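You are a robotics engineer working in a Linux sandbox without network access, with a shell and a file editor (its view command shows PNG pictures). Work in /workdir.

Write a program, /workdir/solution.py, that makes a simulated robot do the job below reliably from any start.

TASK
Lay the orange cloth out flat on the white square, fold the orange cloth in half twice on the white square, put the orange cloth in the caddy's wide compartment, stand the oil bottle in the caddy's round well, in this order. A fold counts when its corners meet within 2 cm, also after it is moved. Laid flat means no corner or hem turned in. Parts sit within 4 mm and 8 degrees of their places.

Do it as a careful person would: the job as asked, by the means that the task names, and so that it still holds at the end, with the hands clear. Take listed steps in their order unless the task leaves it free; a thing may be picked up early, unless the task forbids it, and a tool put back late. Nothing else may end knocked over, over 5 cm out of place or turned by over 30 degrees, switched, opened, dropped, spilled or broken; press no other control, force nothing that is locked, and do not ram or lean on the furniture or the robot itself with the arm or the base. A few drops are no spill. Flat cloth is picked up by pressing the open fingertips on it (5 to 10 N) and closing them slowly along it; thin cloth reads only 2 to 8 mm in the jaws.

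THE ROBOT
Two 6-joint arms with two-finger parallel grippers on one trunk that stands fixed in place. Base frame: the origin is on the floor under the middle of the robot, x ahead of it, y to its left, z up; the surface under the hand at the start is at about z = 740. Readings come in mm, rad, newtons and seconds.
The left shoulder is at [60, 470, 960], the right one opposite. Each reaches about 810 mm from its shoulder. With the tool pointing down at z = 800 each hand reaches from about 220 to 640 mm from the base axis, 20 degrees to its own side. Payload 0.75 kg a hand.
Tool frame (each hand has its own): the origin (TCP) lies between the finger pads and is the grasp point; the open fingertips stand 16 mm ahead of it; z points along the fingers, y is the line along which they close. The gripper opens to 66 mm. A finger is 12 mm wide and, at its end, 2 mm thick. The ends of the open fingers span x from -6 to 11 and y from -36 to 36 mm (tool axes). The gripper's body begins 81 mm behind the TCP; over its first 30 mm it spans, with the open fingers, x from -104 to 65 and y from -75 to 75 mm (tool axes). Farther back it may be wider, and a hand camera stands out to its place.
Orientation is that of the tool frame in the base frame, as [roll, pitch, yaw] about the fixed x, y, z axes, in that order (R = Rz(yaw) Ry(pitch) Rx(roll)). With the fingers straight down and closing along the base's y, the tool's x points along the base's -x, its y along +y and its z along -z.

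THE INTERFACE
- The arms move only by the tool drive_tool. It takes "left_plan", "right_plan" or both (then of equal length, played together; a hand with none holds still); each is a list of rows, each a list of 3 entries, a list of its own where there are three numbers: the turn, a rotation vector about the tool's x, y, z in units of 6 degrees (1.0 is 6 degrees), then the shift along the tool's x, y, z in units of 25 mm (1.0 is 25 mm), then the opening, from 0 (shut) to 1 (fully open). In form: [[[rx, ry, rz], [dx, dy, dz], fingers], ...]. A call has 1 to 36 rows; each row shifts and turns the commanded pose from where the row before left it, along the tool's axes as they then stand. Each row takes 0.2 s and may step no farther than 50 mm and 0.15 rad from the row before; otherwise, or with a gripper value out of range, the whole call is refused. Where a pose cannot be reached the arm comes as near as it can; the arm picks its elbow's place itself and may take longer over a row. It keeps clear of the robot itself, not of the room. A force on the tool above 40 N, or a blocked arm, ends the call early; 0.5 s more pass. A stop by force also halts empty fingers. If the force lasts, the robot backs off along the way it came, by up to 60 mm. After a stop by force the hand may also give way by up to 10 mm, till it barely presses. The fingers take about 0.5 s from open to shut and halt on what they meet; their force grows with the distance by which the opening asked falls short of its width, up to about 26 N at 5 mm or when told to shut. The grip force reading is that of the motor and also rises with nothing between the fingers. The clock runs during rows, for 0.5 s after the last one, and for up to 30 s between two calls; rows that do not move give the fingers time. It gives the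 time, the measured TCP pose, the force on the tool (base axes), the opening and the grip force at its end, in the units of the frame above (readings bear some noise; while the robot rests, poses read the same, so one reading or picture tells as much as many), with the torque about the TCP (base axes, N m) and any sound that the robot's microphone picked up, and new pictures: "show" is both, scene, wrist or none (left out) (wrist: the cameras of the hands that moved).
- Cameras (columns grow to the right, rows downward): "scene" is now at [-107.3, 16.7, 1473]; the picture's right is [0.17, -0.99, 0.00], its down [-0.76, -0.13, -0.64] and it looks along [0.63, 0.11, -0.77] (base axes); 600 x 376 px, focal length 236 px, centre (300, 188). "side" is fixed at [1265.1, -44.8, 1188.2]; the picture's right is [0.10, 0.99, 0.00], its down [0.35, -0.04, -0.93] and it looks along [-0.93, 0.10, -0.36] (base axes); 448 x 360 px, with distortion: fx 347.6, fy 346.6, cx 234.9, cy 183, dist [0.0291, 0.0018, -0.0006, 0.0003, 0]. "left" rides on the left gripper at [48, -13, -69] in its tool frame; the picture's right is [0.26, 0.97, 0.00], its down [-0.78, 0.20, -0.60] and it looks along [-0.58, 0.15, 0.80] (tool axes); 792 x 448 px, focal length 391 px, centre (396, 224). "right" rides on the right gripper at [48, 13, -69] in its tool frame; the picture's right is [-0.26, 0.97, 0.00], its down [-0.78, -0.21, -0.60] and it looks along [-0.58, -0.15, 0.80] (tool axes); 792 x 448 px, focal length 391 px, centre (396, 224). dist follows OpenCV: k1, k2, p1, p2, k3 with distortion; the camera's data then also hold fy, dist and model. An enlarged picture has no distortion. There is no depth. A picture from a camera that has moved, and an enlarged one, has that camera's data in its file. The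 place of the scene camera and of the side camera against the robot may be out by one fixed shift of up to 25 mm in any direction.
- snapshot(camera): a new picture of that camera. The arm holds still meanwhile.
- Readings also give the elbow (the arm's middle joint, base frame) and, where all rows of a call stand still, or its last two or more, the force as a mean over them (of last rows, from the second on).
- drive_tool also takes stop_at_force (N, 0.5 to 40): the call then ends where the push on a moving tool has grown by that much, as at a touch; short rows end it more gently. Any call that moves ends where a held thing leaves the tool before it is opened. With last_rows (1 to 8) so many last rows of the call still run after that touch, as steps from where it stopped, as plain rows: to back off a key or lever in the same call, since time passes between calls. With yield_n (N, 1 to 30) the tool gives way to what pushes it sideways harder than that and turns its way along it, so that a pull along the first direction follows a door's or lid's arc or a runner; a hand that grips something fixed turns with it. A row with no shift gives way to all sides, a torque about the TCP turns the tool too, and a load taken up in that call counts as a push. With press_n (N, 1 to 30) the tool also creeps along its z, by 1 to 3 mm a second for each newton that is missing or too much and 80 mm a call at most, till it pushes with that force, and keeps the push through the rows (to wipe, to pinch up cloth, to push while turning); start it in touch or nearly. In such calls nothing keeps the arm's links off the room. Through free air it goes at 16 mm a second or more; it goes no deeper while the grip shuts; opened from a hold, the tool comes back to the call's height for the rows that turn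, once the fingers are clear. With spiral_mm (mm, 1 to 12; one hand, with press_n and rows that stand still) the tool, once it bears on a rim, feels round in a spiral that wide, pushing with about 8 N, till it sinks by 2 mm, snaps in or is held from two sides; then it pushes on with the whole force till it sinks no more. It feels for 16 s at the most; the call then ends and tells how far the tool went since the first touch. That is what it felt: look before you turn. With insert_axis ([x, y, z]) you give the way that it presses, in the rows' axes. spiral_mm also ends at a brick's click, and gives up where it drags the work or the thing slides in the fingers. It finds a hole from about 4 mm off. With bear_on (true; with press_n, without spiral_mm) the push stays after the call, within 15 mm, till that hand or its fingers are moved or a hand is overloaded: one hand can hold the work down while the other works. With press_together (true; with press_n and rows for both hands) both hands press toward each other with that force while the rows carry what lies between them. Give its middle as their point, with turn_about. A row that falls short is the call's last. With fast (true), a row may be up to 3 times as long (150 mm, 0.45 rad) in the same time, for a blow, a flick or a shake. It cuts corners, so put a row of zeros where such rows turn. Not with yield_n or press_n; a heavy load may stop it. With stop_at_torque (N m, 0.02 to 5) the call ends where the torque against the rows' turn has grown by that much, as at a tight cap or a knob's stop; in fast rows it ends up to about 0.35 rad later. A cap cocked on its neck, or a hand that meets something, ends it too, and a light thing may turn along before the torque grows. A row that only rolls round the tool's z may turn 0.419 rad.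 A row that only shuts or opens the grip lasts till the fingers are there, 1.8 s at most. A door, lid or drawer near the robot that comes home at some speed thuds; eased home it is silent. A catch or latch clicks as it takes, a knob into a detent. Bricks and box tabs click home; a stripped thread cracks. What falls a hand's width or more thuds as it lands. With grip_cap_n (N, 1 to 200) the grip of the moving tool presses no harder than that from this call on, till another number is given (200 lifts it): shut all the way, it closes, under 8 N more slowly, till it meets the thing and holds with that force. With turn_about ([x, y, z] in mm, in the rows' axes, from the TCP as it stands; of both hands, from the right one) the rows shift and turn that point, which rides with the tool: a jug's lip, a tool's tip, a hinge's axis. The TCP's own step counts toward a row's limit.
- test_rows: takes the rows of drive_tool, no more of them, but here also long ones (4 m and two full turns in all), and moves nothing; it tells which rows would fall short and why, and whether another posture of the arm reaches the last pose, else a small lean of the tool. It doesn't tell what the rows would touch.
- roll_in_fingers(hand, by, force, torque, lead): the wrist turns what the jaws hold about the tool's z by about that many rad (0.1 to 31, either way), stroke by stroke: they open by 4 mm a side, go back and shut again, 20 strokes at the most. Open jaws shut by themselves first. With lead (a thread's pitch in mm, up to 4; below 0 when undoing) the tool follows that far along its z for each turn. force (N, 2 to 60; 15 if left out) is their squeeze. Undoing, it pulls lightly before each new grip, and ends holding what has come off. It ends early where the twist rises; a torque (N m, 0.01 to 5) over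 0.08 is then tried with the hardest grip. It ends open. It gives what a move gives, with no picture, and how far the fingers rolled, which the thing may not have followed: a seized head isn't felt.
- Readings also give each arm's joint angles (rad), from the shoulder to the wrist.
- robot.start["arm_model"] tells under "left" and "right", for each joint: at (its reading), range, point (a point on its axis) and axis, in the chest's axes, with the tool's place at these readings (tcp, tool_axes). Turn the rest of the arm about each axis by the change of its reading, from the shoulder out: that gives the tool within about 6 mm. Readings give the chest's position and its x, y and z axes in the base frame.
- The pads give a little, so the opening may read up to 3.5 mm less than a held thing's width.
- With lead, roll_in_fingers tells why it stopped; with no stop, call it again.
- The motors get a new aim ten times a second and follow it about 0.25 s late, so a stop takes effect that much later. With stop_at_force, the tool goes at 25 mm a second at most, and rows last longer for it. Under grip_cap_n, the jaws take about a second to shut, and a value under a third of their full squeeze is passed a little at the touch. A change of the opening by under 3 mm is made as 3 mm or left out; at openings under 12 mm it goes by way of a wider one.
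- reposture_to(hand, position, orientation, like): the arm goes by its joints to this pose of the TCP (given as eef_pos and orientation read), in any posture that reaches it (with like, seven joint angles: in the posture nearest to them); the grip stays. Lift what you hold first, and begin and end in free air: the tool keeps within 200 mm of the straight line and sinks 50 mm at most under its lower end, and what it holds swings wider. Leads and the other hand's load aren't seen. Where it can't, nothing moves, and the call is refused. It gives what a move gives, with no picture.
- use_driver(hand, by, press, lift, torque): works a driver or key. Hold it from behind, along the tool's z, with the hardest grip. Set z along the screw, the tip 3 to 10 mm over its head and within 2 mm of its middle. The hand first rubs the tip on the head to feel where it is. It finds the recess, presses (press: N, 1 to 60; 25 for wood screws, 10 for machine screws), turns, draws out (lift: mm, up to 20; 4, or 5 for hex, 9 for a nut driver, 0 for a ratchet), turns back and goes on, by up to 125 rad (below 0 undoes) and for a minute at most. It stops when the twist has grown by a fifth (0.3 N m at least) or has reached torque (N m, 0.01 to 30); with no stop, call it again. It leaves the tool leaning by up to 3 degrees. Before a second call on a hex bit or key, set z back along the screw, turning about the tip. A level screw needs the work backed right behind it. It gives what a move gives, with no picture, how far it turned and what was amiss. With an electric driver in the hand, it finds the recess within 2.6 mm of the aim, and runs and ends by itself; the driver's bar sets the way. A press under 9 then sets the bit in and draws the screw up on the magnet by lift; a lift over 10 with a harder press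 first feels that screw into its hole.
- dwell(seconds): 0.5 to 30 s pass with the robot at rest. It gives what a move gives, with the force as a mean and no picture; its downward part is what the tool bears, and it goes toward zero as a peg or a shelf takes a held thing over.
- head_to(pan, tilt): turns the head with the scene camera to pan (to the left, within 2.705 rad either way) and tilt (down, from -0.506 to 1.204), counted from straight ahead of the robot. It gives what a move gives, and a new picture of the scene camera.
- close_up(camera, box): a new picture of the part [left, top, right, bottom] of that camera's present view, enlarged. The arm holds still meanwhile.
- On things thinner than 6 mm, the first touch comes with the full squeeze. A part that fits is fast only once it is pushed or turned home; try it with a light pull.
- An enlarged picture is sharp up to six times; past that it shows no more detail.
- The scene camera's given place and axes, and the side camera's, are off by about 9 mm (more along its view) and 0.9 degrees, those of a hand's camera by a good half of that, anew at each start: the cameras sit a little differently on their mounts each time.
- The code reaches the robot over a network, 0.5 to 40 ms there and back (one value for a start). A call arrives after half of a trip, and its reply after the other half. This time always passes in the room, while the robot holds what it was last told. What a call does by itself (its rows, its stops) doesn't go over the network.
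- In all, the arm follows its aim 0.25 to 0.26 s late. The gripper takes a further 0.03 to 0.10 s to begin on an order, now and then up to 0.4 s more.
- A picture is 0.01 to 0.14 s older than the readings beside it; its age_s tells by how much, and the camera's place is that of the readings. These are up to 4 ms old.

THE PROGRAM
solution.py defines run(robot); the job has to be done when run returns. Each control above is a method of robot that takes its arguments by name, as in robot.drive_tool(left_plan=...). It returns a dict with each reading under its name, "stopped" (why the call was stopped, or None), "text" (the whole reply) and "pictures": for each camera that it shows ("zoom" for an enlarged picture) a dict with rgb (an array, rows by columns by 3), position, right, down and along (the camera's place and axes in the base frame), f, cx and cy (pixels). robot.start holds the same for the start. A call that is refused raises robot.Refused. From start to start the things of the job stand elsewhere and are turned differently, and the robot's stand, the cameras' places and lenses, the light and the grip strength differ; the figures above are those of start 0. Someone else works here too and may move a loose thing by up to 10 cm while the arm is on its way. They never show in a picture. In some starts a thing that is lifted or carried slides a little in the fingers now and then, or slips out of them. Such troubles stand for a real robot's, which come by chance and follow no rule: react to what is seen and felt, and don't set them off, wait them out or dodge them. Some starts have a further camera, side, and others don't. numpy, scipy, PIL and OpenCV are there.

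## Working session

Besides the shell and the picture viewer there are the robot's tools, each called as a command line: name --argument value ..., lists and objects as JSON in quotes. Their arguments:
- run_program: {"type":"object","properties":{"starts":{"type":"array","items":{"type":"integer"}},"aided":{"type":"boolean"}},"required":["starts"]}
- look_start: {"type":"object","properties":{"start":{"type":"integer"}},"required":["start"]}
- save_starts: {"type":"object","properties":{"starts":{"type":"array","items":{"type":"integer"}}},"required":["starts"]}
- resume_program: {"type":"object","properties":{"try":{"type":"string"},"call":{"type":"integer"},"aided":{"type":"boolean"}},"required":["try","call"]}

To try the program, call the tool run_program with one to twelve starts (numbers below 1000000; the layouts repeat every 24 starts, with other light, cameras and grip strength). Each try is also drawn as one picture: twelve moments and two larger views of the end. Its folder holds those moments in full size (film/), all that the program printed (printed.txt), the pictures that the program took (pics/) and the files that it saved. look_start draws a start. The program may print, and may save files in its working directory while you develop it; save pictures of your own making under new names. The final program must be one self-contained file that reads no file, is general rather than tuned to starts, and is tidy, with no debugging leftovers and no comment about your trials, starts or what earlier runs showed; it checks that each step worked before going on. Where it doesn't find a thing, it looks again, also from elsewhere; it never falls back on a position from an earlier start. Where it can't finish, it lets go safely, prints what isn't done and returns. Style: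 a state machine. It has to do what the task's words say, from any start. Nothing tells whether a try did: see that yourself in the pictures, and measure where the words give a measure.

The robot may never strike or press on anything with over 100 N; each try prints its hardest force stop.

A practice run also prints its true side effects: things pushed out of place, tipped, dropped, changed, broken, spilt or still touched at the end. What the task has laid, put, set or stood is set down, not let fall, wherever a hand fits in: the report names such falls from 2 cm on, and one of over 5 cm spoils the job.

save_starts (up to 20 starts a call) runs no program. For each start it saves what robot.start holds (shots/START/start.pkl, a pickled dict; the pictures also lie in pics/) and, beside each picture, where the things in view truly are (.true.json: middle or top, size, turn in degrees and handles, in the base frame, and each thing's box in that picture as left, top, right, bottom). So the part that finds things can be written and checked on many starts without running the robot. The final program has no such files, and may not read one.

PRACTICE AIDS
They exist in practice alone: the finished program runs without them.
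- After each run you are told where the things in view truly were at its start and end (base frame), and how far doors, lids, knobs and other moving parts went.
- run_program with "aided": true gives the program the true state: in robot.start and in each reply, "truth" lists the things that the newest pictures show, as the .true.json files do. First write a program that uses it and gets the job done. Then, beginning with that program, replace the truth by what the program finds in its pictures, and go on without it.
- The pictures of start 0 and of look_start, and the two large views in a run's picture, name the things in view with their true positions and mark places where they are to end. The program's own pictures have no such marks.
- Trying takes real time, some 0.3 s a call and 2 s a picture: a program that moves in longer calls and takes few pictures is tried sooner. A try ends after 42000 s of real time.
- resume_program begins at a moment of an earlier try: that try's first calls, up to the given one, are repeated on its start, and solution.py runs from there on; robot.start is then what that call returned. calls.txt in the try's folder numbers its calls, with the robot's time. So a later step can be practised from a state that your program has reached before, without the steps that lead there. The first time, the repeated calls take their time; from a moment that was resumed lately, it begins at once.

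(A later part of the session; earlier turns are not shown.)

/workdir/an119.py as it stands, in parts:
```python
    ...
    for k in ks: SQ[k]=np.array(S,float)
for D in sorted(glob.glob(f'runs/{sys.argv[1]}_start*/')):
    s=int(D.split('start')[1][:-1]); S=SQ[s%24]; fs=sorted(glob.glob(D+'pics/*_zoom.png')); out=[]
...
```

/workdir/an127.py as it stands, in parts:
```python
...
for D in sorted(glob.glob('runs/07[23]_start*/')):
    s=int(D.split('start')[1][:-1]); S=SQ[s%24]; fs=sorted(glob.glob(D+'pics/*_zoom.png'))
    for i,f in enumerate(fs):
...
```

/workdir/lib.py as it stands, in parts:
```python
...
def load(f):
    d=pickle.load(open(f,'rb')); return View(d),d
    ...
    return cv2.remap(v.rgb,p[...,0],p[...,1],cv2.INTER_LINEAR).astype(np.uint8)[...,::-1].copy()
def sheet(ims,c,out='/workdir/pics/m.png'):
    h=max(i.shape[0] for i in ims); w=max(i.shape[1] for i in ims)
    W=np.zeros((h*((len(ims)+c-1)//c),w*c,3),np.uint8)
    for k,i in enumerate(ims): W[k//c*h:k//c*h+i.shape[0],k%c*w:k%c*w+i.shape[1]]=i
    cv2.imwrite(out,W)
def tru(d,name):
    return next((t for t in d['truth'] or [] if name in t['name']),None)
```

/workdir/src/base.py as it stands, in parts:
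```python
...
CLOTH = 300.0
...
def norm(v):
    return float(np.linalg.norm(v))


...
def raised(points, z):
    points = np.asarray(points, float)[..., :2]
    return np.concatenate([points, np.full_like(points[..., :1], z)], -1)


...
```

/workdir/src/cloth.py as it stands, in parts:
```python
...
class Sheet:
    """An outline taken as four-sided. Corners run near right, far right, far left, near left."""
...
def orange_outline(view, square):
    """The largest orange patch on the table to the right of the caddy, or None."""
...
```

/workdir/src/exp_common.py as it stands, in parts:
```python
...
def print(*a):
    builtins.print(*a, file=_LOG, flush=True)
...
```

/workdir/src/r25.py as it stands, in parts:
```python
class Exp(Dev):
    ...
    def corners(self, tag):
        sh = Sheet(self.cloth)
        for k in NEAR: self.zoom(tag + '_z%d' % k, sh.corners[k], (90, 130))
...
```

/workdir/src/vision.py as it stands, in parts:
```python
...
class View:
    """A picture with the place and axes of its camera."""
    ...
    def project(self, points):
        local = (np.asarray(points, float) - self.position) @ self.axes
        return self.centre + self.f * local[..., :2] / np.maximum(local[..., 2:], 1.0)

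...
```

```bash
cd /workdir && sed -n 735,835p solution.py; grep -n "def smooth" -A32 solution.py | sed -n 1,45p
```

```text
    if bare.sum() < 500:
        return None
    bare &= np.abs(yellow - np.percentile(yellow[bare], 35)) < 0.12
    red, yellow, light = (value - np.median(value[bare]) for value in (red, yellow, light))
    orange = np.maximum(red / 0.075, yellow / 0.26)
    core = table & (orange > 1.3) & (light > -0.3)
    if core.sum() < 100:
        return None
    shadow = np.interp(-light, [0.15, 0.5, 1.0], [0.0, 1.8, 4.0])
    level = np.median(orange[core])
    mask = table & (orange > np.where(from_square < -2, 0.12 * level - 0.3 + 0.5 * shadow, min(1.0, 0.38 * level) + shadow))
    mask = cv2.morphologyEx(mask.astype(np.uint8), cv2.MORPH_CLOSE, np.ones((3, 3)))
    labels, count = ndimage.label(cv2.morphologyEx(mask, cv2.MORPH_OPEN, np.ones((2, 2)), anchor=(0, 0)))
    if not count:
        return None
    patch = labels == 1 + np.argmax(np.bincount(labels[core], minlength=count + 1)[1:])
    patch = (ndimage.binary_dilation(patch, iterations=2) & (mask > 0)).astype(np.uint8)
    patch = cv2.morphologyEx(patch, cv2.MORPH_CLOSE, cv2.getStructuringElement(cv2.MORPH_ELLIPSE, (13, 13)))
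    contour = max(cv2.findContours(patch, cv2.RETR_EXTERNAL, cv2.CHAIN_APPROX_NONE)[0], key=len)
    points = view.on_plane(ndimage.gaussian_filter1d(contour[:, 0].astype(float), 1.0, axis=0, mode="wrap"), z)
    if len(points) < 60:
        return None
    outline = Outline(points)
    return outline if outline.area > 0.08 * CLOTH ** 2 else None


def bulging(view, outline, sheet):
    """Whether a strip's lower half has rolled out in front of its spine, which shows as a dark band along the near edge."""
    offset = turned(outline.points - sheet.corners[0], -sheet.yaw)
    edge = outline.points[(offset[:, 0] < 50) & (np.abs(offset[:, 1] - 80) < 50)]
    pixels = view.project(raised(edge[:, None] + np.arange(40.0)[:, None] * heading(sheet.yaw), TABLE + 1.5))
    light = np.median(np.log(sample(view.rgb.sum(-1), pixels) + 30), 0)
    light -= np.median(light[28:])
    shadow = np.flatnonzero(light[:12] < -1.2).max(initial=0)
    return light[shadow + 6:shadow + 9].mean() < -0.28


def rumpled(view, corner, yaw, floor):
    """Whether a folded cloth shows a sharp edge on top, well inside its open corner: a flap turned back, or a ridge."""
    grid = np.stack(np.meshgrid(np.arange(25.0, 116.0), np.arange(25.0, 104.0), indexing="ij"), -1)
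    pixels = view.project(raised(corner + turned(grid * [-1, 1], yaw), floor + 6))
    edges = ndimage.gaussian_gradient_magnitude(np.log(sample(view.rgb.sum(-1), pixels) + 30), 1.0)
    return np.percentile(edges[4:-4, 4:-4], 99.3) > 0.06


class Stack:
    """The open corner of a folded cloth, seen from its open side, where each hem shows as a dark line."""

    HEIGHT = 7.0
    UNSEEN = 11.0  # how far the corners may lie apart along hems whose ends don't show

    def __init__(self, view, corner, yaw, floor):
        self.grid = np.stack(np.meshgrid(np.arange(-30, 45, 0.25), np.arange(-30, 60, 0.25), indexing="ij"), -1)
        pixels = view.project(raised(corner + turned(self.grid * [-1, 1], yaw), floor + 4))
        self.rgb = np.stack([sample(channel, pixels) for channel in cv2.split(cv2.GaussianBlur(view.rgb, (0, 0), 1.2))], -1)
        self.in_view = view.inside(pixels)
        if floor == CADDY_FLOOR:
            aside = (view.on_plane(pixels, CADDY_TOP) - corner) @ heading(yaw + np.pi / 2)
            self.in_view &= aside + STOWED_CORNER[1] > -COMPARTMENT[1] / 2
        sight = raised(corner, floor) - view.position
        self.parallax = self.HEIGHT * norm(sight[:2]) / -sight[2]

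    def hems(self, zone):
        light = ndimage.gaussian_filter(np.log(self.rgb.sum(-1) + 30), (2.0, 1.0))
        labels, _ = ndimage.label((ndimage.correlate1d(light, [-1, 0, 0, 0, 1], 1) > 0.17) & zone & self.in_view)
        lines = [self.grid[box][labels[box] == index] for index, box in enumerate(ndimage.find_objects(labels), 1)]
        return [line for line in lines if np.ptp(line[:, 0]) > 7]

    def spread(self, points):
        """How far apart points of the picture lie in space, if the inner ones are on top."""
        return max((norm([a[0] - b[0], max(abs(a[1] - b[1]) - self.parallax, 0.0), self.HEIGHT])
                    for a in points for b in points), default=0.0)

    def corner_spread(self):
        """On white, the outermost corners come from the silhouette, the top one from the end of the innermost hem."""
        warm = warmth(self.rgb)
        white, orange = np.median(warm[:40, 40:]), np.median(warm[200:, 240:])
        cloth = ndimage.binary_opening(warm > white + 0.4 * (orange - white), iterations=2) & self.in_view
        labels, count = ndimage.label(ndimage.binary_closing(np.pad(cloth, 8, "edge"), iterations=6)[8:-8, 8:-8])
        if orange < white + 0.1 or not count:
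            return self.hem_spread()
        cloth = labels == 1 + np.argmax(np.bincount(labels.ravel())[1:])
        points = [self.grid[cloth][np.argmin(self.grid[cloth] @ heading(angle))] for angle in (0.3, np.pi / 2 - 0.3)]
        ends = [hem[hem[:, 0] < hem[0, 0] + 3].max(0) - [3, 0] for hem in self.hems(cloth) if hem[0, 0] < points[0][0] + 25]
        return self.spread(points + sorted(ends, key=lambda end: end[1])[-1:])

    def hem_spread(self):
        """Wood is too like the cloth for a silhouette; there the hems show a layer that has slid, or the cloth at the wall."""
        zone = (np.abs(self.grid[..., 0] - 13) < 15) & (self.grid[..., 1] < 42) & self.in_view
        hems = [np.median(hem[:, 1]) for hem in self.hems(zone) if hem[-1, 0] > 24]
        wall = self.grid[zone][:, 1].min(initial=42.0)
        red, vivid = np.log((self.rgb[..., 0] + 6) / (self.rgb[..., 1] + 6)), self.rgb[..., 0] - self.rgb[..., 2]
        beside = zone & (self.grid[..., 1] < wall + 8)
        if hems and all(np.median(hue[beside]) > share * np.median(hue[200:, 240:]) for hue, share in ((red, 0.9), (vivid, 0.6))):
            hems.append(wall - 2)
        return np.hypot(self.spread([(0.0, hem) for hem in hems]), self.UNSEEN)


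# ---------------------------------------------------------------- the caddy and the bottle

def arc(radius, z, middle, width, count=16):
1131:    def smooth(self, pinches):
1132-        """A pinch backward: the outer finger skims over the corner and unfolds what lies on top of it."""
1133-        self.stroke(pinches, list(zip(np.linspace(13.0, FULL_OPEN, 9), np.linspace(2.6, 0.8, 9))))
1134-
1135-    def slip_off(self, hands):
1136-        """Opens the leaning jaws and draws them back off the cloth."""
1137-        paths = {}
1138-        for hand in hands:
1139-            tip, axes = self.arms.aim(hand)
1140-            paths[hand] = [(tip + CREEP, None, 16.0), (tip, None, 26.0), (tip - 25 * axes[:, 2], None, 30.0),
1141-                           (tip - 40 * axes[:, 2] + 25 * UP,)]
1142-            self.held.pop(hand, None)
1143-        self.arms.move(paths, speed=110)
1144-
1145-    @staticmethod
1146-    def trail(length, travel, slack, last=6.0):
1147-        """(distance, height) of a hand that lays hanging cloth down: level at first, so that its end trails."""
1148-        laid = min(25 + slack, 0.3 * length)
1149-        return [(0.0, length + slack), (travel - length + laid - 10, length - laid), (travel - 25, last + 12), (travel, last)]
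1150-
1151-    def lay_kite(self, start, end):
1152-        """Hangs the cloth from the right hand and draws it out on the table. True if the hand still holds it."""
1153-        arms = self.arms
1154-        tip, upright = arms.aim("right")[0], attitude(bearing(end - start) + np.pi / 2)
1155-        arms.move({"right": [(raised(tip[:2] + 25 * self.held["right"].line, TABLE + 90),)]})
1156-        if self.holds("right"):
1157-            arms.move({"right": [(raised((tip[:2] + start) / 2, TABLE + 380), upright), (raised(start, TABLE + 445), upright)]})
1158-            self.put_down({"right": [(raised(start + gone * unit(end - start), TABLE + height), upright)
1159-                                     for gone, height in self.trail(392.0, norm(end - start), 32.0, 14.0)]})
1160-        return self.holds("right")
1161-
1162-    def put_down(self, paths, speed=200.0):
1163-        """Moves hands that hold the cloth low; a wrist that went the long way round would wring it."""
--
1566:    def smooth_corners(self):
1567-        """A corner that has been pinched stays folded over until a finger has pressed it flat."""
1568-        sheet = Sheet(self.cloth)
1569-        insets = {k: max(-3.0, min(2 * sheet.gaps[k] - 42, sheet.gaps[k] - 4)) for k in self.flaps}
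1570-        for pair in (NEAR, FAR):
1571-            pinches = self.corner_pinches(sheet, pair, insets, FULL_OPEN)
1572-            if pinches:
1573-                self.handler.smooth(pinches)
1574-        return self.survey
1575-
1576-    def slide_to(self, place):
```

```bash
cd /workdir && cat lib.py | head -20; cat > an130.py <<'E'
# an130.py RUN: every accepted flat of an unaided run: cuts and enlarged corners
from lib import *
import json
def pic(f):
    c=json.load(open(f[:-3]+'json')); c['rgb']=cv2.imread(f)[...,::-1]; return View(c)
SQ={}
for ks,S in (((0,7),(450,60)),((1,3,6,14,17,19,22),(500,10)),((2,9,16,20),(550,60)),((4,),(450,10)),((5,),(500,110)),((8,15,21),(400,10)),((10,12,18,23),(600,10)),((11,),(500,-90)),((13,),(550,10))):
    for k in ks: SQ[k]=np.array(S,float)
rows=[]
for D in sorted(glob.glob(f'runs/{sys.argv[1]}_start*/')):
    s=int(D.split('start')[1][:-1]); S=SQ[s%24]; fs=sorted(glob.glob(D+'pics/*_zoom.png')); ns=[int(f[-12:-9]) for f in fs]
    seq=[]
    for f,n in zip(fs,ns):
        if not(n-1 in ns and (n-2 not in ns or n-3 in ns)): continue
        v=pic(f)
        if v.position[2]<1200: continue
        o=orange_outline(v,S)
        if o is None: continue
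        try: seq.append((n,v,o,Sheet(o)))
        except Exception as e: pass
    for (n,v,o,sh),(n2,v2,o2,sh2) in zip(seq,seq[1:]):
        if o.area>0.93*CLOTH**2 and 125<sh2.sides[0]<185 and sh2.sides[1]>230 and sh2.fill>.9:
            print(s,n,'cuts',sh.cuts.round(1),'gaps',sh.gaps.round(1))
            ims=[]
            for k in range(4):
                a=np.linspace(30,-30,150); X,Y=np.meshgrid(a,a,indexing='ij'); M=sh.corners[k]+14*sh.inward[k]
                p=v.project(raised(np.stack([X+M[0],Y+M[1]],-1),742)).astype(np.float32)
                r=cv2.remap(np.ascontiguousarray(v.rgb[...,::-1]).astype(np.uint8),p[...,0],p[...,1],cv2.INTER_CUBIC)
                cv2.putText(r,('%d:%d '%(s,n) if k==0 else '')+'%.1f'%sh.cuts[k],(3,13),0,.45,(255,0,0),1); ims.append(r)
            rows.append(np.hstack(ims+[np.zeros((150,6,3),np.uint8)]))
while len(rows)%3: rows.append(rows[0]*0)
cv2.imwrite('pics/m.png',np.vstack([np.hstack(rows[i:i+3]) for i in range(0,len(rows),3)]))
E
python3 an130.py 074; cp pics/m.png pics/m6.png
```

```text
import pickle,glob,sys
exec(open('/workdir/src/base.py').read()+open('/workdir/src/vision.py').read()+open('/workdir/src/cloth.py').read()+open('/workdir/src/things.py').read())
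np.set_printoptions(precision=1,suppress=True,linewidth=200)
def load(f):
    d=pickle.load(open(f,'rb')); return View(d),d
def rect(v,c,size,z,k=2.0):
    g=np.stack(np.meshgrid(np.arange(size[0]/2,-size[0]/2,-1/k),np.arange(size[1]/2,-size[1]/2,-1/k),indexing='ij'),-1)+c
    p=v.project(raised(g,z)).astype(np.float32)
    return cv2.remap(v.rgb,p[...,0],p[...,1],cv2.INTER_LINEAR).astype(np.uint8)[...,::-1].copy()
def sheet(ims,c,out='/workdir/pics/m.png'):
    h=max(i.shape[0] for i in ims); w=max(i.shape[1] for i in ims)
    W=np.zeros((h*((len(ims)+c-1)//c),w*c,3),np.uint8)
    for k,i in enumerate(ims): W[k//c*h:k//c*h+i.shape[0],k%c*w:k%c*w+i.shape[1]]=i
    cv2.imwrite(out,W)
def tru(d,name):
    return next((t for t in d['truth'] or [] if name in t['name']),None)
240 111 cuts [2.5 2.9 1.4 1.3] gaps [-0.9  1.9  4.3  3.8]
241 131 cuts [6.1 3.7 8.5 4.9] gaps [ 2.7  7.2 10.6  4.8]
242 142 cuts [1.7 1.2 0.1 3.4] gaps [-0.5  1.8 -5.3 -0.2]
242 262 cuts [7.3 2.2 1.5 2.6] gaps [9.6 4.7 5.  1.7]
242 389 cuts [8.1 4.  1.4 3.6] gaps [7.4 7.5 3.  4.9]
243 94 cuts [ 1.3  3.9 -0.1  1.3] gaps [ 1.8  7.  -4.8  1. ]
244 141 cuts [9.5 2.  4.9 2.6] gaps [4.6 1.9 0.9 3.7]
244 283 cuts [2.6 2.8 0.4 1.3] gaps [ 3.1  6.  -3.3  4.8]
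245 120 cuts [2.7 0.1 0.8 3.9] gaps [ 1.8  1.3  0.2 -1.5]
246 81 cuts [2.7 1.8 3.  2.4] gaps [2.7 1.4 2.8 1.3]
247 96 cuts [ 1.9 -0.5  2.7  1.3] gaps [ 1.  -1.2  2.8  0.7]
248 101 cuts [4.9 1.5 3.7 5.2] gaps [ 4.  -1.   3.7  3.5]
248 241 cuts [3.7 5.9 0.3 3.5] gaps [ 4.   0.9 -0.2  2. ]
249 103 cuts [1.  1.8 2.8 2.7] gaps [-0.1  2.8  0.6 -3.3]
250 108 cuts [1.6 0.3 1.3 3.7] gaps [ 1.8 -4.2 -2.2  7.2]
251 97 cuts [2.7 1.  1.1 3.8] gaps [ 2.7 -1.3  1.5  3. ]
251 191 cuts [ 2.8  1.  -1.6  4.2] gaps [ 2.8  1.2 -5.9  7.7]
```

View /workdir/pics/m6.png

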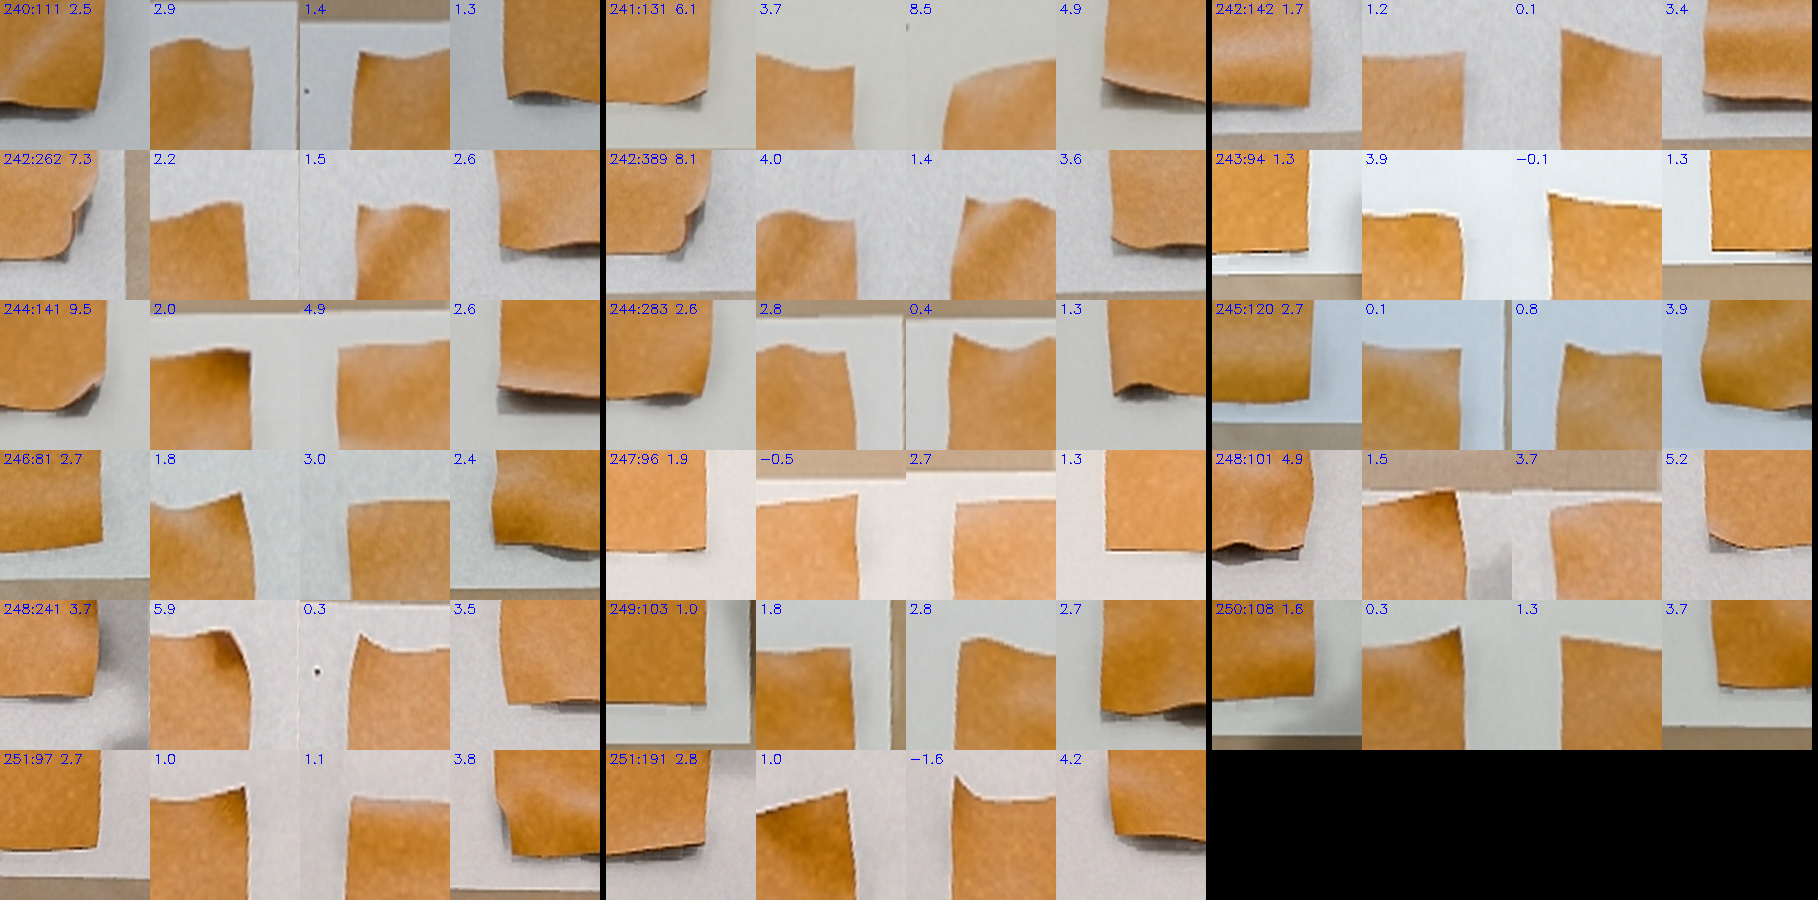

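```bash
cd /workdir && python3 an119.py 074; cat an120.py | head -40; ls runs | sed 's/_start.*//' | sort | uniq -c | tail -22; ls runs/074_start244 runs/071_start* | head -40
```

```text
240 sq144~18 | caddy162
241 sq163~13 | caddy181
242 sq174~16 RUMPLED | sq292~28 | sq419~20 | caddy436
243 sq128~13 | caddy158
244 sq173~21 | sq313~9 | caddy331
245 sq152~35 | caddy181
246 sq115~18 | caddy133
247 sq129~14 | caddy147
248 sq134~32 | sq271~17 | caddy288
249 sq137~20 | caddy166
250 sq142~22 | caddy160
251 sq131~23 | sq223~22 | caddy252
import numpy as np
D={228:[[641,268,758],[643,278,752],[645,253,749],[644,251,755]],229:[[590,255,751],[596,271,755],[585,257,747],[590,260,752]],230:[[555,278,747],[549,273,754],[549,268,750],[557,277,753]],231:[[450,263,749],[450,265,747],[453,266,754],[450,264,753]],232:[[591,308,754],[593,314,754],[597,313,747],[596,311,754]],233:[[549,267,747],[548,264,749],[549,265,750],[549,266,757]],234:[[636,276,754],[643,278,753],[647,281,752],[637,279,747]],235:[[545,271,758],[539,265,750],[538,265,748],[536,265,747]],236:[[589,320,753],[592,324,748],[592,327,747],[591,328,754]],237:[[426,267,755],[426,257,752],[459,278,758],[454,267,754]],238:[[547,278,747],[544,276,753],[541,267,751],[550,272,747]],239:[[645,269,753],[639,261,753],[641,262,752],[640,265,747]]}
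for k,C in D.items():
    C=np.array(C,float); print(k,round(max(np.linalg.norm(a-b) for a in C for b in C),1))
      1 053
      1 054
      1 055
     12 056
     12 057
     12 058
     12 059
     12 060
     12 061
     12 062
     12 063
     12 064
     12 065
     12 066
     12 067
      1 068
      1 069
      1 070
     12 071
     12 072
     12 073
     12 074
runs/071_start107:
a01_survey.jpg
a02_take_tip.jpg
a03_hang.jpg
a04_take_tail.jpg
a05_hang.jpg
a06_take_apex.jpg
a07_hang.jpg
a08_survey.jpg
a09_hang.jpg
a10_survey.jpg
a11_survey.jpg
a12_hang.jpg
a13_check_half.jpg
a14_pat_corner.jpg
a15_check_quarter.jpg
a16_corner_w0.jpg
a17_caddy_take_spine.jpg
a18_check_quarter.jpg
a19_caddy_take_spine.jpg
a20_check_quarter.jpg
a21_caddy_take_spine.jpg
a22_check_quarter.jpg
a23_caddy_take_spine.jpg
a24_check_quarter.jpg
a25_caddy_take_spine.jpg
a26_hang.jpg
a27_check_stowed.jpg
a28_caddy_check_stowed.jpg
a29_stowed.jpg
a30_caddy_w0.jpg
calls.txt
film
film.png
log.txt
pics
printed.txt
solution.py
v01_survey.pkl
v02_take_tip.pkl
```

```bash
cd /workdir && ls runs/071_start107/*.pkl | head -40; cat an127.py | head -50; cat > an131.py <<'E'
# quarter's outline at its open corner against the true spread (aided runs)
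from lib import *
import re
R=[]
for f in sorted(glob.glob('runs/0[5-7]*_start*/v*_check_quarter.pkl')):
    if int(f[5:8])<56: continue
    v,d=load(f); t=tru(d,'cloth'); s=tru(d,'square')
    if not t or not s: continue
    C=np.array([t[k] for k in t if 'corner' in k][0],float)
    sp=max(np.linalg.norm(a-b) for a in C for b in C)
    o=orange_outline(v,np.array(s.get('top',s.get('middle')))[:2])
    if o is None: continue
    sh=Sheet(o)
    if sh.sides.min()<130 or sh.sides.max()>185: continue
    R.append((f,sp,sh.cuts[1],sh.gaps[1]))
pickle.dump(R,open('an131.pkl','wb'))
A=np.array([r[1:] for r in R]); print(len(A))
for lo,hi in ((-9,2),(2,3),(3,4),(4,5),(5,6),(6,7),(7,9),(9,99)):
    m=(A[:,1]>=lo)&(A[:,1]<hi); print(lo,hi,m.sum(),'bad',(A[m,0]>20).sum(),np.sort(A[m,0]).round(0) if m.sum()<25 else np.percentile(A[m,0],[10,50,90]))
E
python3 an131.py
```

```text
runs/071_start107/v01_survey.pkl
runs/071_start107/v02_take_tip.pkl
runs/071_start107/v03_hang.pkl
runs/071_start107/v04_take_tail.pkl
runs/071_start107/v05_hang.pkl
runs/071_start107/v06_take_apex.pkl
runs/071_start107/v07_hang.pkl
runs/071_start107/v08_survey.pkl
runs/071_start107/v09_hang.pkl
runs/071_start107/v10_survey.pkl
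runs/071_start107/v11_survey.pkl
runs/071_start107/v12_hang.pkl
runs/071_start107/v13_check_half.pkl
runs/071_start107/v14_pat_corner.pkl
runs/071_start107/v15_check_quarter.pkl
runs/071_start107/v16_corner_w0.pkl
runs/071_start107/v17_caddy_take_spine.pkl
runs/071_start107/v18_check_quarter.pkl
runs/071_start107/v19_caddy_take_spine.pkl
runs/071_start107/v20_check_quarter.pkl
runs/071_start107/v21_caddy_take_spine.pkl
runs/071_start107/v22_check_quarter.pkl
runs/071_start107/v23_caddy_take_spine.pkl
runs/071_start107/v24_check_quarter.pkl
runs/071_start107/v25_caddy_take_spine.pkl
runs/071_start107/v26_hang.pkl
runs/071_start107/v27_check_stowed.pkl
runs/071_start107/v28_caddy_check_stowed.pkl
runs/071_start107/v29_stowed.pkl
runs/071_start107/v30_caddy_w0.pkl
# caddy close-ups: measure, whether the cloth runs on behind the wall, and the truth
from lib import *
import json,re
def parts(st):
    zone = (np.abs(st.grid[..., 0] - 13) < 15) & (st.grid[..., 1] < 42) & st.in_view
    hems = [np.median(hem[:, 1]) for hem in st.hems(zone) if hem[-1, 0] > 24]
    wall = st.grid[zone][:, 1].min(initial=42.0)
    red = np.log((st.rgb[..., 0] + 6) / (st.rgb[..., 1] + 6))
    return sorted(np.round(hems)),wall,np.median(red[zone & (st.grid[..., 1] < wall + 8)])/np.median(red[200:, 240:])
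sp=lambda C:np.linalg.norm(C[:,None]-C[None],axis=-1).max()
rows=[]
for f in sorted(glob.glob('runs/0[67]*_start*/v*caddy_w0.pkl')):
    v,d=load(f); c=d['well']+turned(STOWED_CORNER-[WELL_TO_COMPARTMENT,0],d['caddy_yaw'])
    if v.position[2]>900: continue
    st=Stack(v,c,d['caddy_yaw'],CADDY_FLOOR); C=np.array(d['truth']['own_corners'])+np.r_[d['dS'],0]
    y=turned(C[:,:2]-c,-d['caddy_yaw'])[np.argsort(C[:,2]),1]
    rows.append((st.hem_spread(),f[5:8]+'/'+f.split('start')[1][:-13],sp(C),y,parts(st),st))
SQ={}
for ks,S in (((0,7),(450,60)),((1,3,6,14,17,19,22),(500,10)),((2,9,16,20),(550,60)),((4,),(450,10)),((5,),(500,110)),((8,15,21),(400,10)),((10,12,18,23),(600,10)),((11,),(500,-90)),((13,),(550,10))):
    for k in ks: SQ[k]=np.array(S,float)
T={216:15.5,217:11,218:17,219:12,220:13,221:67,222:9,223:7,224:14,225:9,226:9,227:10,228:27.2,229:19.5,230:12.4,231:7.7,232:10.5,233:10,234:12.2,235:15.4,236:9.7,237:39.6,238:13.2,239:10}
def pic(f):
    c=json.load(open(f[:-3]+'json')); c['rgb']=cv2.imread(f)[...,::-1]; return View(c)
for D in sorted(glob.glob('runs/07[23]_start*/')):
    s=int(D.split('start')[1][:-1]); S=SQ[s%24]; fs=sorted(glob.glob(D+'pics/*_zoom.png'))
    for i,f in enumerate(fs):
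        c=json.load(open(f[:-3]+'json'))
        if not (c['position'][2]<920 and c['along'][2]<-.5) or c['position'][1]<S[1]+150: continue
        cv,v=pic(f),pic(fs[i-1]); w=find_well(v,S+[100,330],100); y=caddy_yaw(v,w)
        best=None; c0=cv.on_plane(cv.size/2,746)-[-7,17]
        # the wall's inner top edge fixes the corner's place across the caddy
        def edge(dy):
            P=c0+turned(np.column_stack([np.linspace(-25,10,15),np.full(15,dy-29.)]),y); n=heading(y+np.pi/2)
            L=np.log(cv.rgb[...,2]+6); return np.mean(sample(L,cv.project(raised(P-1.5*n,CADDY_TOP)))-sample(L,cv.project(raised(P+1.5*n,CADDY_TOP))))
        dy=max(np.arange(-22,15,.5),key=edge); st=Stack(cv,c0+dy*heading(y+np.pi/2)+[0,0],y,CADDY_FLOOR)
        rows.append((st.hem_spread(),D[5:8]+'/%d/%s'%(s,f[-12:-9]),T[s],np.array([dy]),parts(st),st))
rows.sort(key=lambda r:-r[0])
for m,n,t,y,(h,w,red),st in rows: print('%-13s seen %4.1f true %4.1f'%(n,m,t),'WALL' if red>.9 else '    ','red %.2f wall %3.0f'%(red,w),'hems',[int(k) for k in h],'y',y.round())
ims=[]
for m,n,t,y,p,st in rows[:40]:
    im=np.ascontiguousarray((st.rgb*np.where(st.in_view,1,.6)[...,None]).astype(np.uint8)[...,::-1]); im=cv2.resize(im,None,fx=.7,fy=.7); cv2.putText(im,'%s %.0f/%.0f'%(n,m,t),(4,16),0,.5,(255,255,0),2); ims.append(im)
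sheet(ims,8)Traceback (most recent call last):
  File "/workdir/an131.py", line 7, in <module>
    v,d=load(f); t=tru(d,'cloth'); s=tru(d,'square')
                   ~~~^^^^^^^^^^^
  File "/workdir/lib.py", line 16, in tru
    return next((t for t in d['truth'] or [] if name in t['name']),None)
  File "/workdir/lib.py", line 16, in <genexpr>
    return next((t for t in d['truth'] or [] if name in t['name']),None)
                                                        ~^^^^^^^^
TypeError: string indices must be integers, not 'str'
```

```bash
cd /workdir && cat > an131.py <<'E'
# quarter's outline at its open corner against the true spread
from lib import *
import json
SQ={}
for ks,S in (((0,7),(450,60)),((1,3,6,14,17,19,22),(500,10)),((2,9,16,20),(550,60)),((4,),(450,10)),((5,),(500,110)),((8,15,21),(400,10)),((10,12,18,23),(600,10)),((11,),(500,-90)),((13,),(550,10))):
    for k in ks: SQ[k]=np.array(S,float)
R=[]
def crop(v,sh):
    a=np.linspace(28,-28,150); X,Y=np.meshgrid(a,a,indexing='ij'); M=sh.corners[1]+16*sh.inward[1]
    p=v.project(raised(np.stack([X+M[0],Y+M[1]],-1),742)).astype(np.float32)
    return cv2.remap(np.ascontiguousarray(v.rgb[...,::-1]).astype(np.uint8),p[...,0],p[...,1],cv2.INTER_CUBIC)
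last=None
for f in sorted(glob.glob('runs/0[5-7]*_start*/v*_check_quarter.pkl')):
    if int(f[5:8])<56: continue
    n=int(f.split('/v')[1].split('_')[0]); D=f.split('/v')[0]
    if not glob.glob(D+'/v%02d_pat_corner.pkl'%(n-1)) and not glob.glob(D+'/v%02d_check_half.pkl'%(n-1)): continue
    v,d=load(f); t=d['truth']
    if not t or 'own_corners' not in t: continue
    C=np.array(t['own_corners'],float); sp=np.linalg.norm(C[:,None]-C[None],axis=-1).max()
    s=int(D.split('start')[1]); o=orange_outline(v,SQ[s%24])
    if o is None: continue
    sh=Sheet(o)
    if sh.sides.min()<130 or sh.sides.max()>185: continue
    R.append((f[5:8]+'/%d'%s,sp,sh.cuts[1],sh.gaps[1],crop(v,sh)))
T={216:15.5,217:11,218:17,219:12,220:13,221:67,222:9,223:7,224:14,225:9,226:9,227:10,228:27.2,229:19.5,230:12.4,231:7.7,232:10.5,233:10,234:12.2,235:15.4,236:9.7,237:39.6,238:13.2,239:10,240:15.1,241:20.3,242:15.8,243:9.2,244:21,245:12.9,246:13.1,247:10.8,248:8.4,249:17.4,250:11.4,251:15.8}
def pic(f):
    c=json.load(open(f[:-3]+'json')); c['rgb']=cv2.imread(f)[...,::-1]; return View(c)
for D in sorted(glob.glob('runs/07[234]_start*/')):
    s=int(D.split('start')[1][:-1]); S=SQ[s%24]; fs=sorted(glob.glob(D+'pics/*_zoom.png')); got=None
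    for i,f in enumerate(fs):
        c=json.load(open(f[:-3]+'json'))
        if (c['position'][2]<920 and c['along'][2]<-.5) and c['position'][1]<S[1]+150: got=fs[i-1]
    v=pic(got); sh=Sheet(orange_outline(v,S)); R.append((D[5:8]+'/%dU'%s,T[s],sh.cuts[1],sh.gaps[1],crop(v,sh)))
A=np.array([r[1:4] for r in R]); print(len(A))
for lo,hi in ((-9,2),(2,3),(3,4),(4,5),(5,6),(6,7),(7,9),(9,99)):
    m=(A[:,1]>=lo)&(A[:,1]<hi); print(lo,hi,m.sum(),'bad',(A[m,0]>20).sum(),np.sort(A[m,0]).round(0) if m.sum()<30 else np.percentile(A[m,0],[10,50,90]))
R.sort(key=lambda r:-r[2]); ims=[]
for r in R[:48]:
    im=r[4].copy(); cv2.putText(im,r[0],(3,13),0,.45,(255,0,0),1); cv2.putText(im,'cut %.1f true %.0f'%(r[2],r[1]),(3,143),0,.45,(0,0,0),1); ims.append(im)
sheet(ims,12)
print([(r[0],round(r[2],1)) for r in R if '244' in r[0]])
E
python3 an131.py; cp pics/m.png pics/m7.png
```

```text
183
-9 2 29 bad 10 [  7.   8.  10.  10.  10.  11.  11.  11.  13.  13.  13.  14.  15.  15.  16.  17.  18.  19.  20.  20.  22.  24.  25.  26.  26.  27.  28.  31. 112.]
2 3 31 bad 7 [ 9.  14.4 26. ]
3 4 18 bad 4 [ 8.  8.  9. 10. 10. 10. 11. 12. 13. 14. 15. 16. 17. 18. 20. 24. 24. 25.]
4 5 24 bad 7 [ 8.  9.  9. 10. 10. 12. 12. 12. 13. 13. 15. 16. 16. 17. 18. 19. 20. 20. 20. 20. 23. 25. 29. 84.]
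5 6 22 bad 4 [ 6.  7.  7.  9. 11. 12. 12. 13. 14. 14. 14. 14. 15. 15. 15. 18. 18. 19. 21. 24. 28. 62.]
6 7 16 bad 6 [ 7. 11. 12. 12. 13. 15. 15. 17. 17. 19. 20. 24. 24. 30. 32. 67.]
7 9 23 bad 8 [11. 12. 13. 13. 15. 15. 15. 16. 17. 17. 19. 19. 19. 20. 20. 21. 21. 22. 24. 28. 32. 33. 53.]
9 99 20 bad 17 [16. 19. 20. 21. 24. 26. 27. 27. 27. 29. 30. 30. 31. 33. 36. 39. 40. 41. 45. 61.]
[('074/244U', np.float64(8.2))]
```

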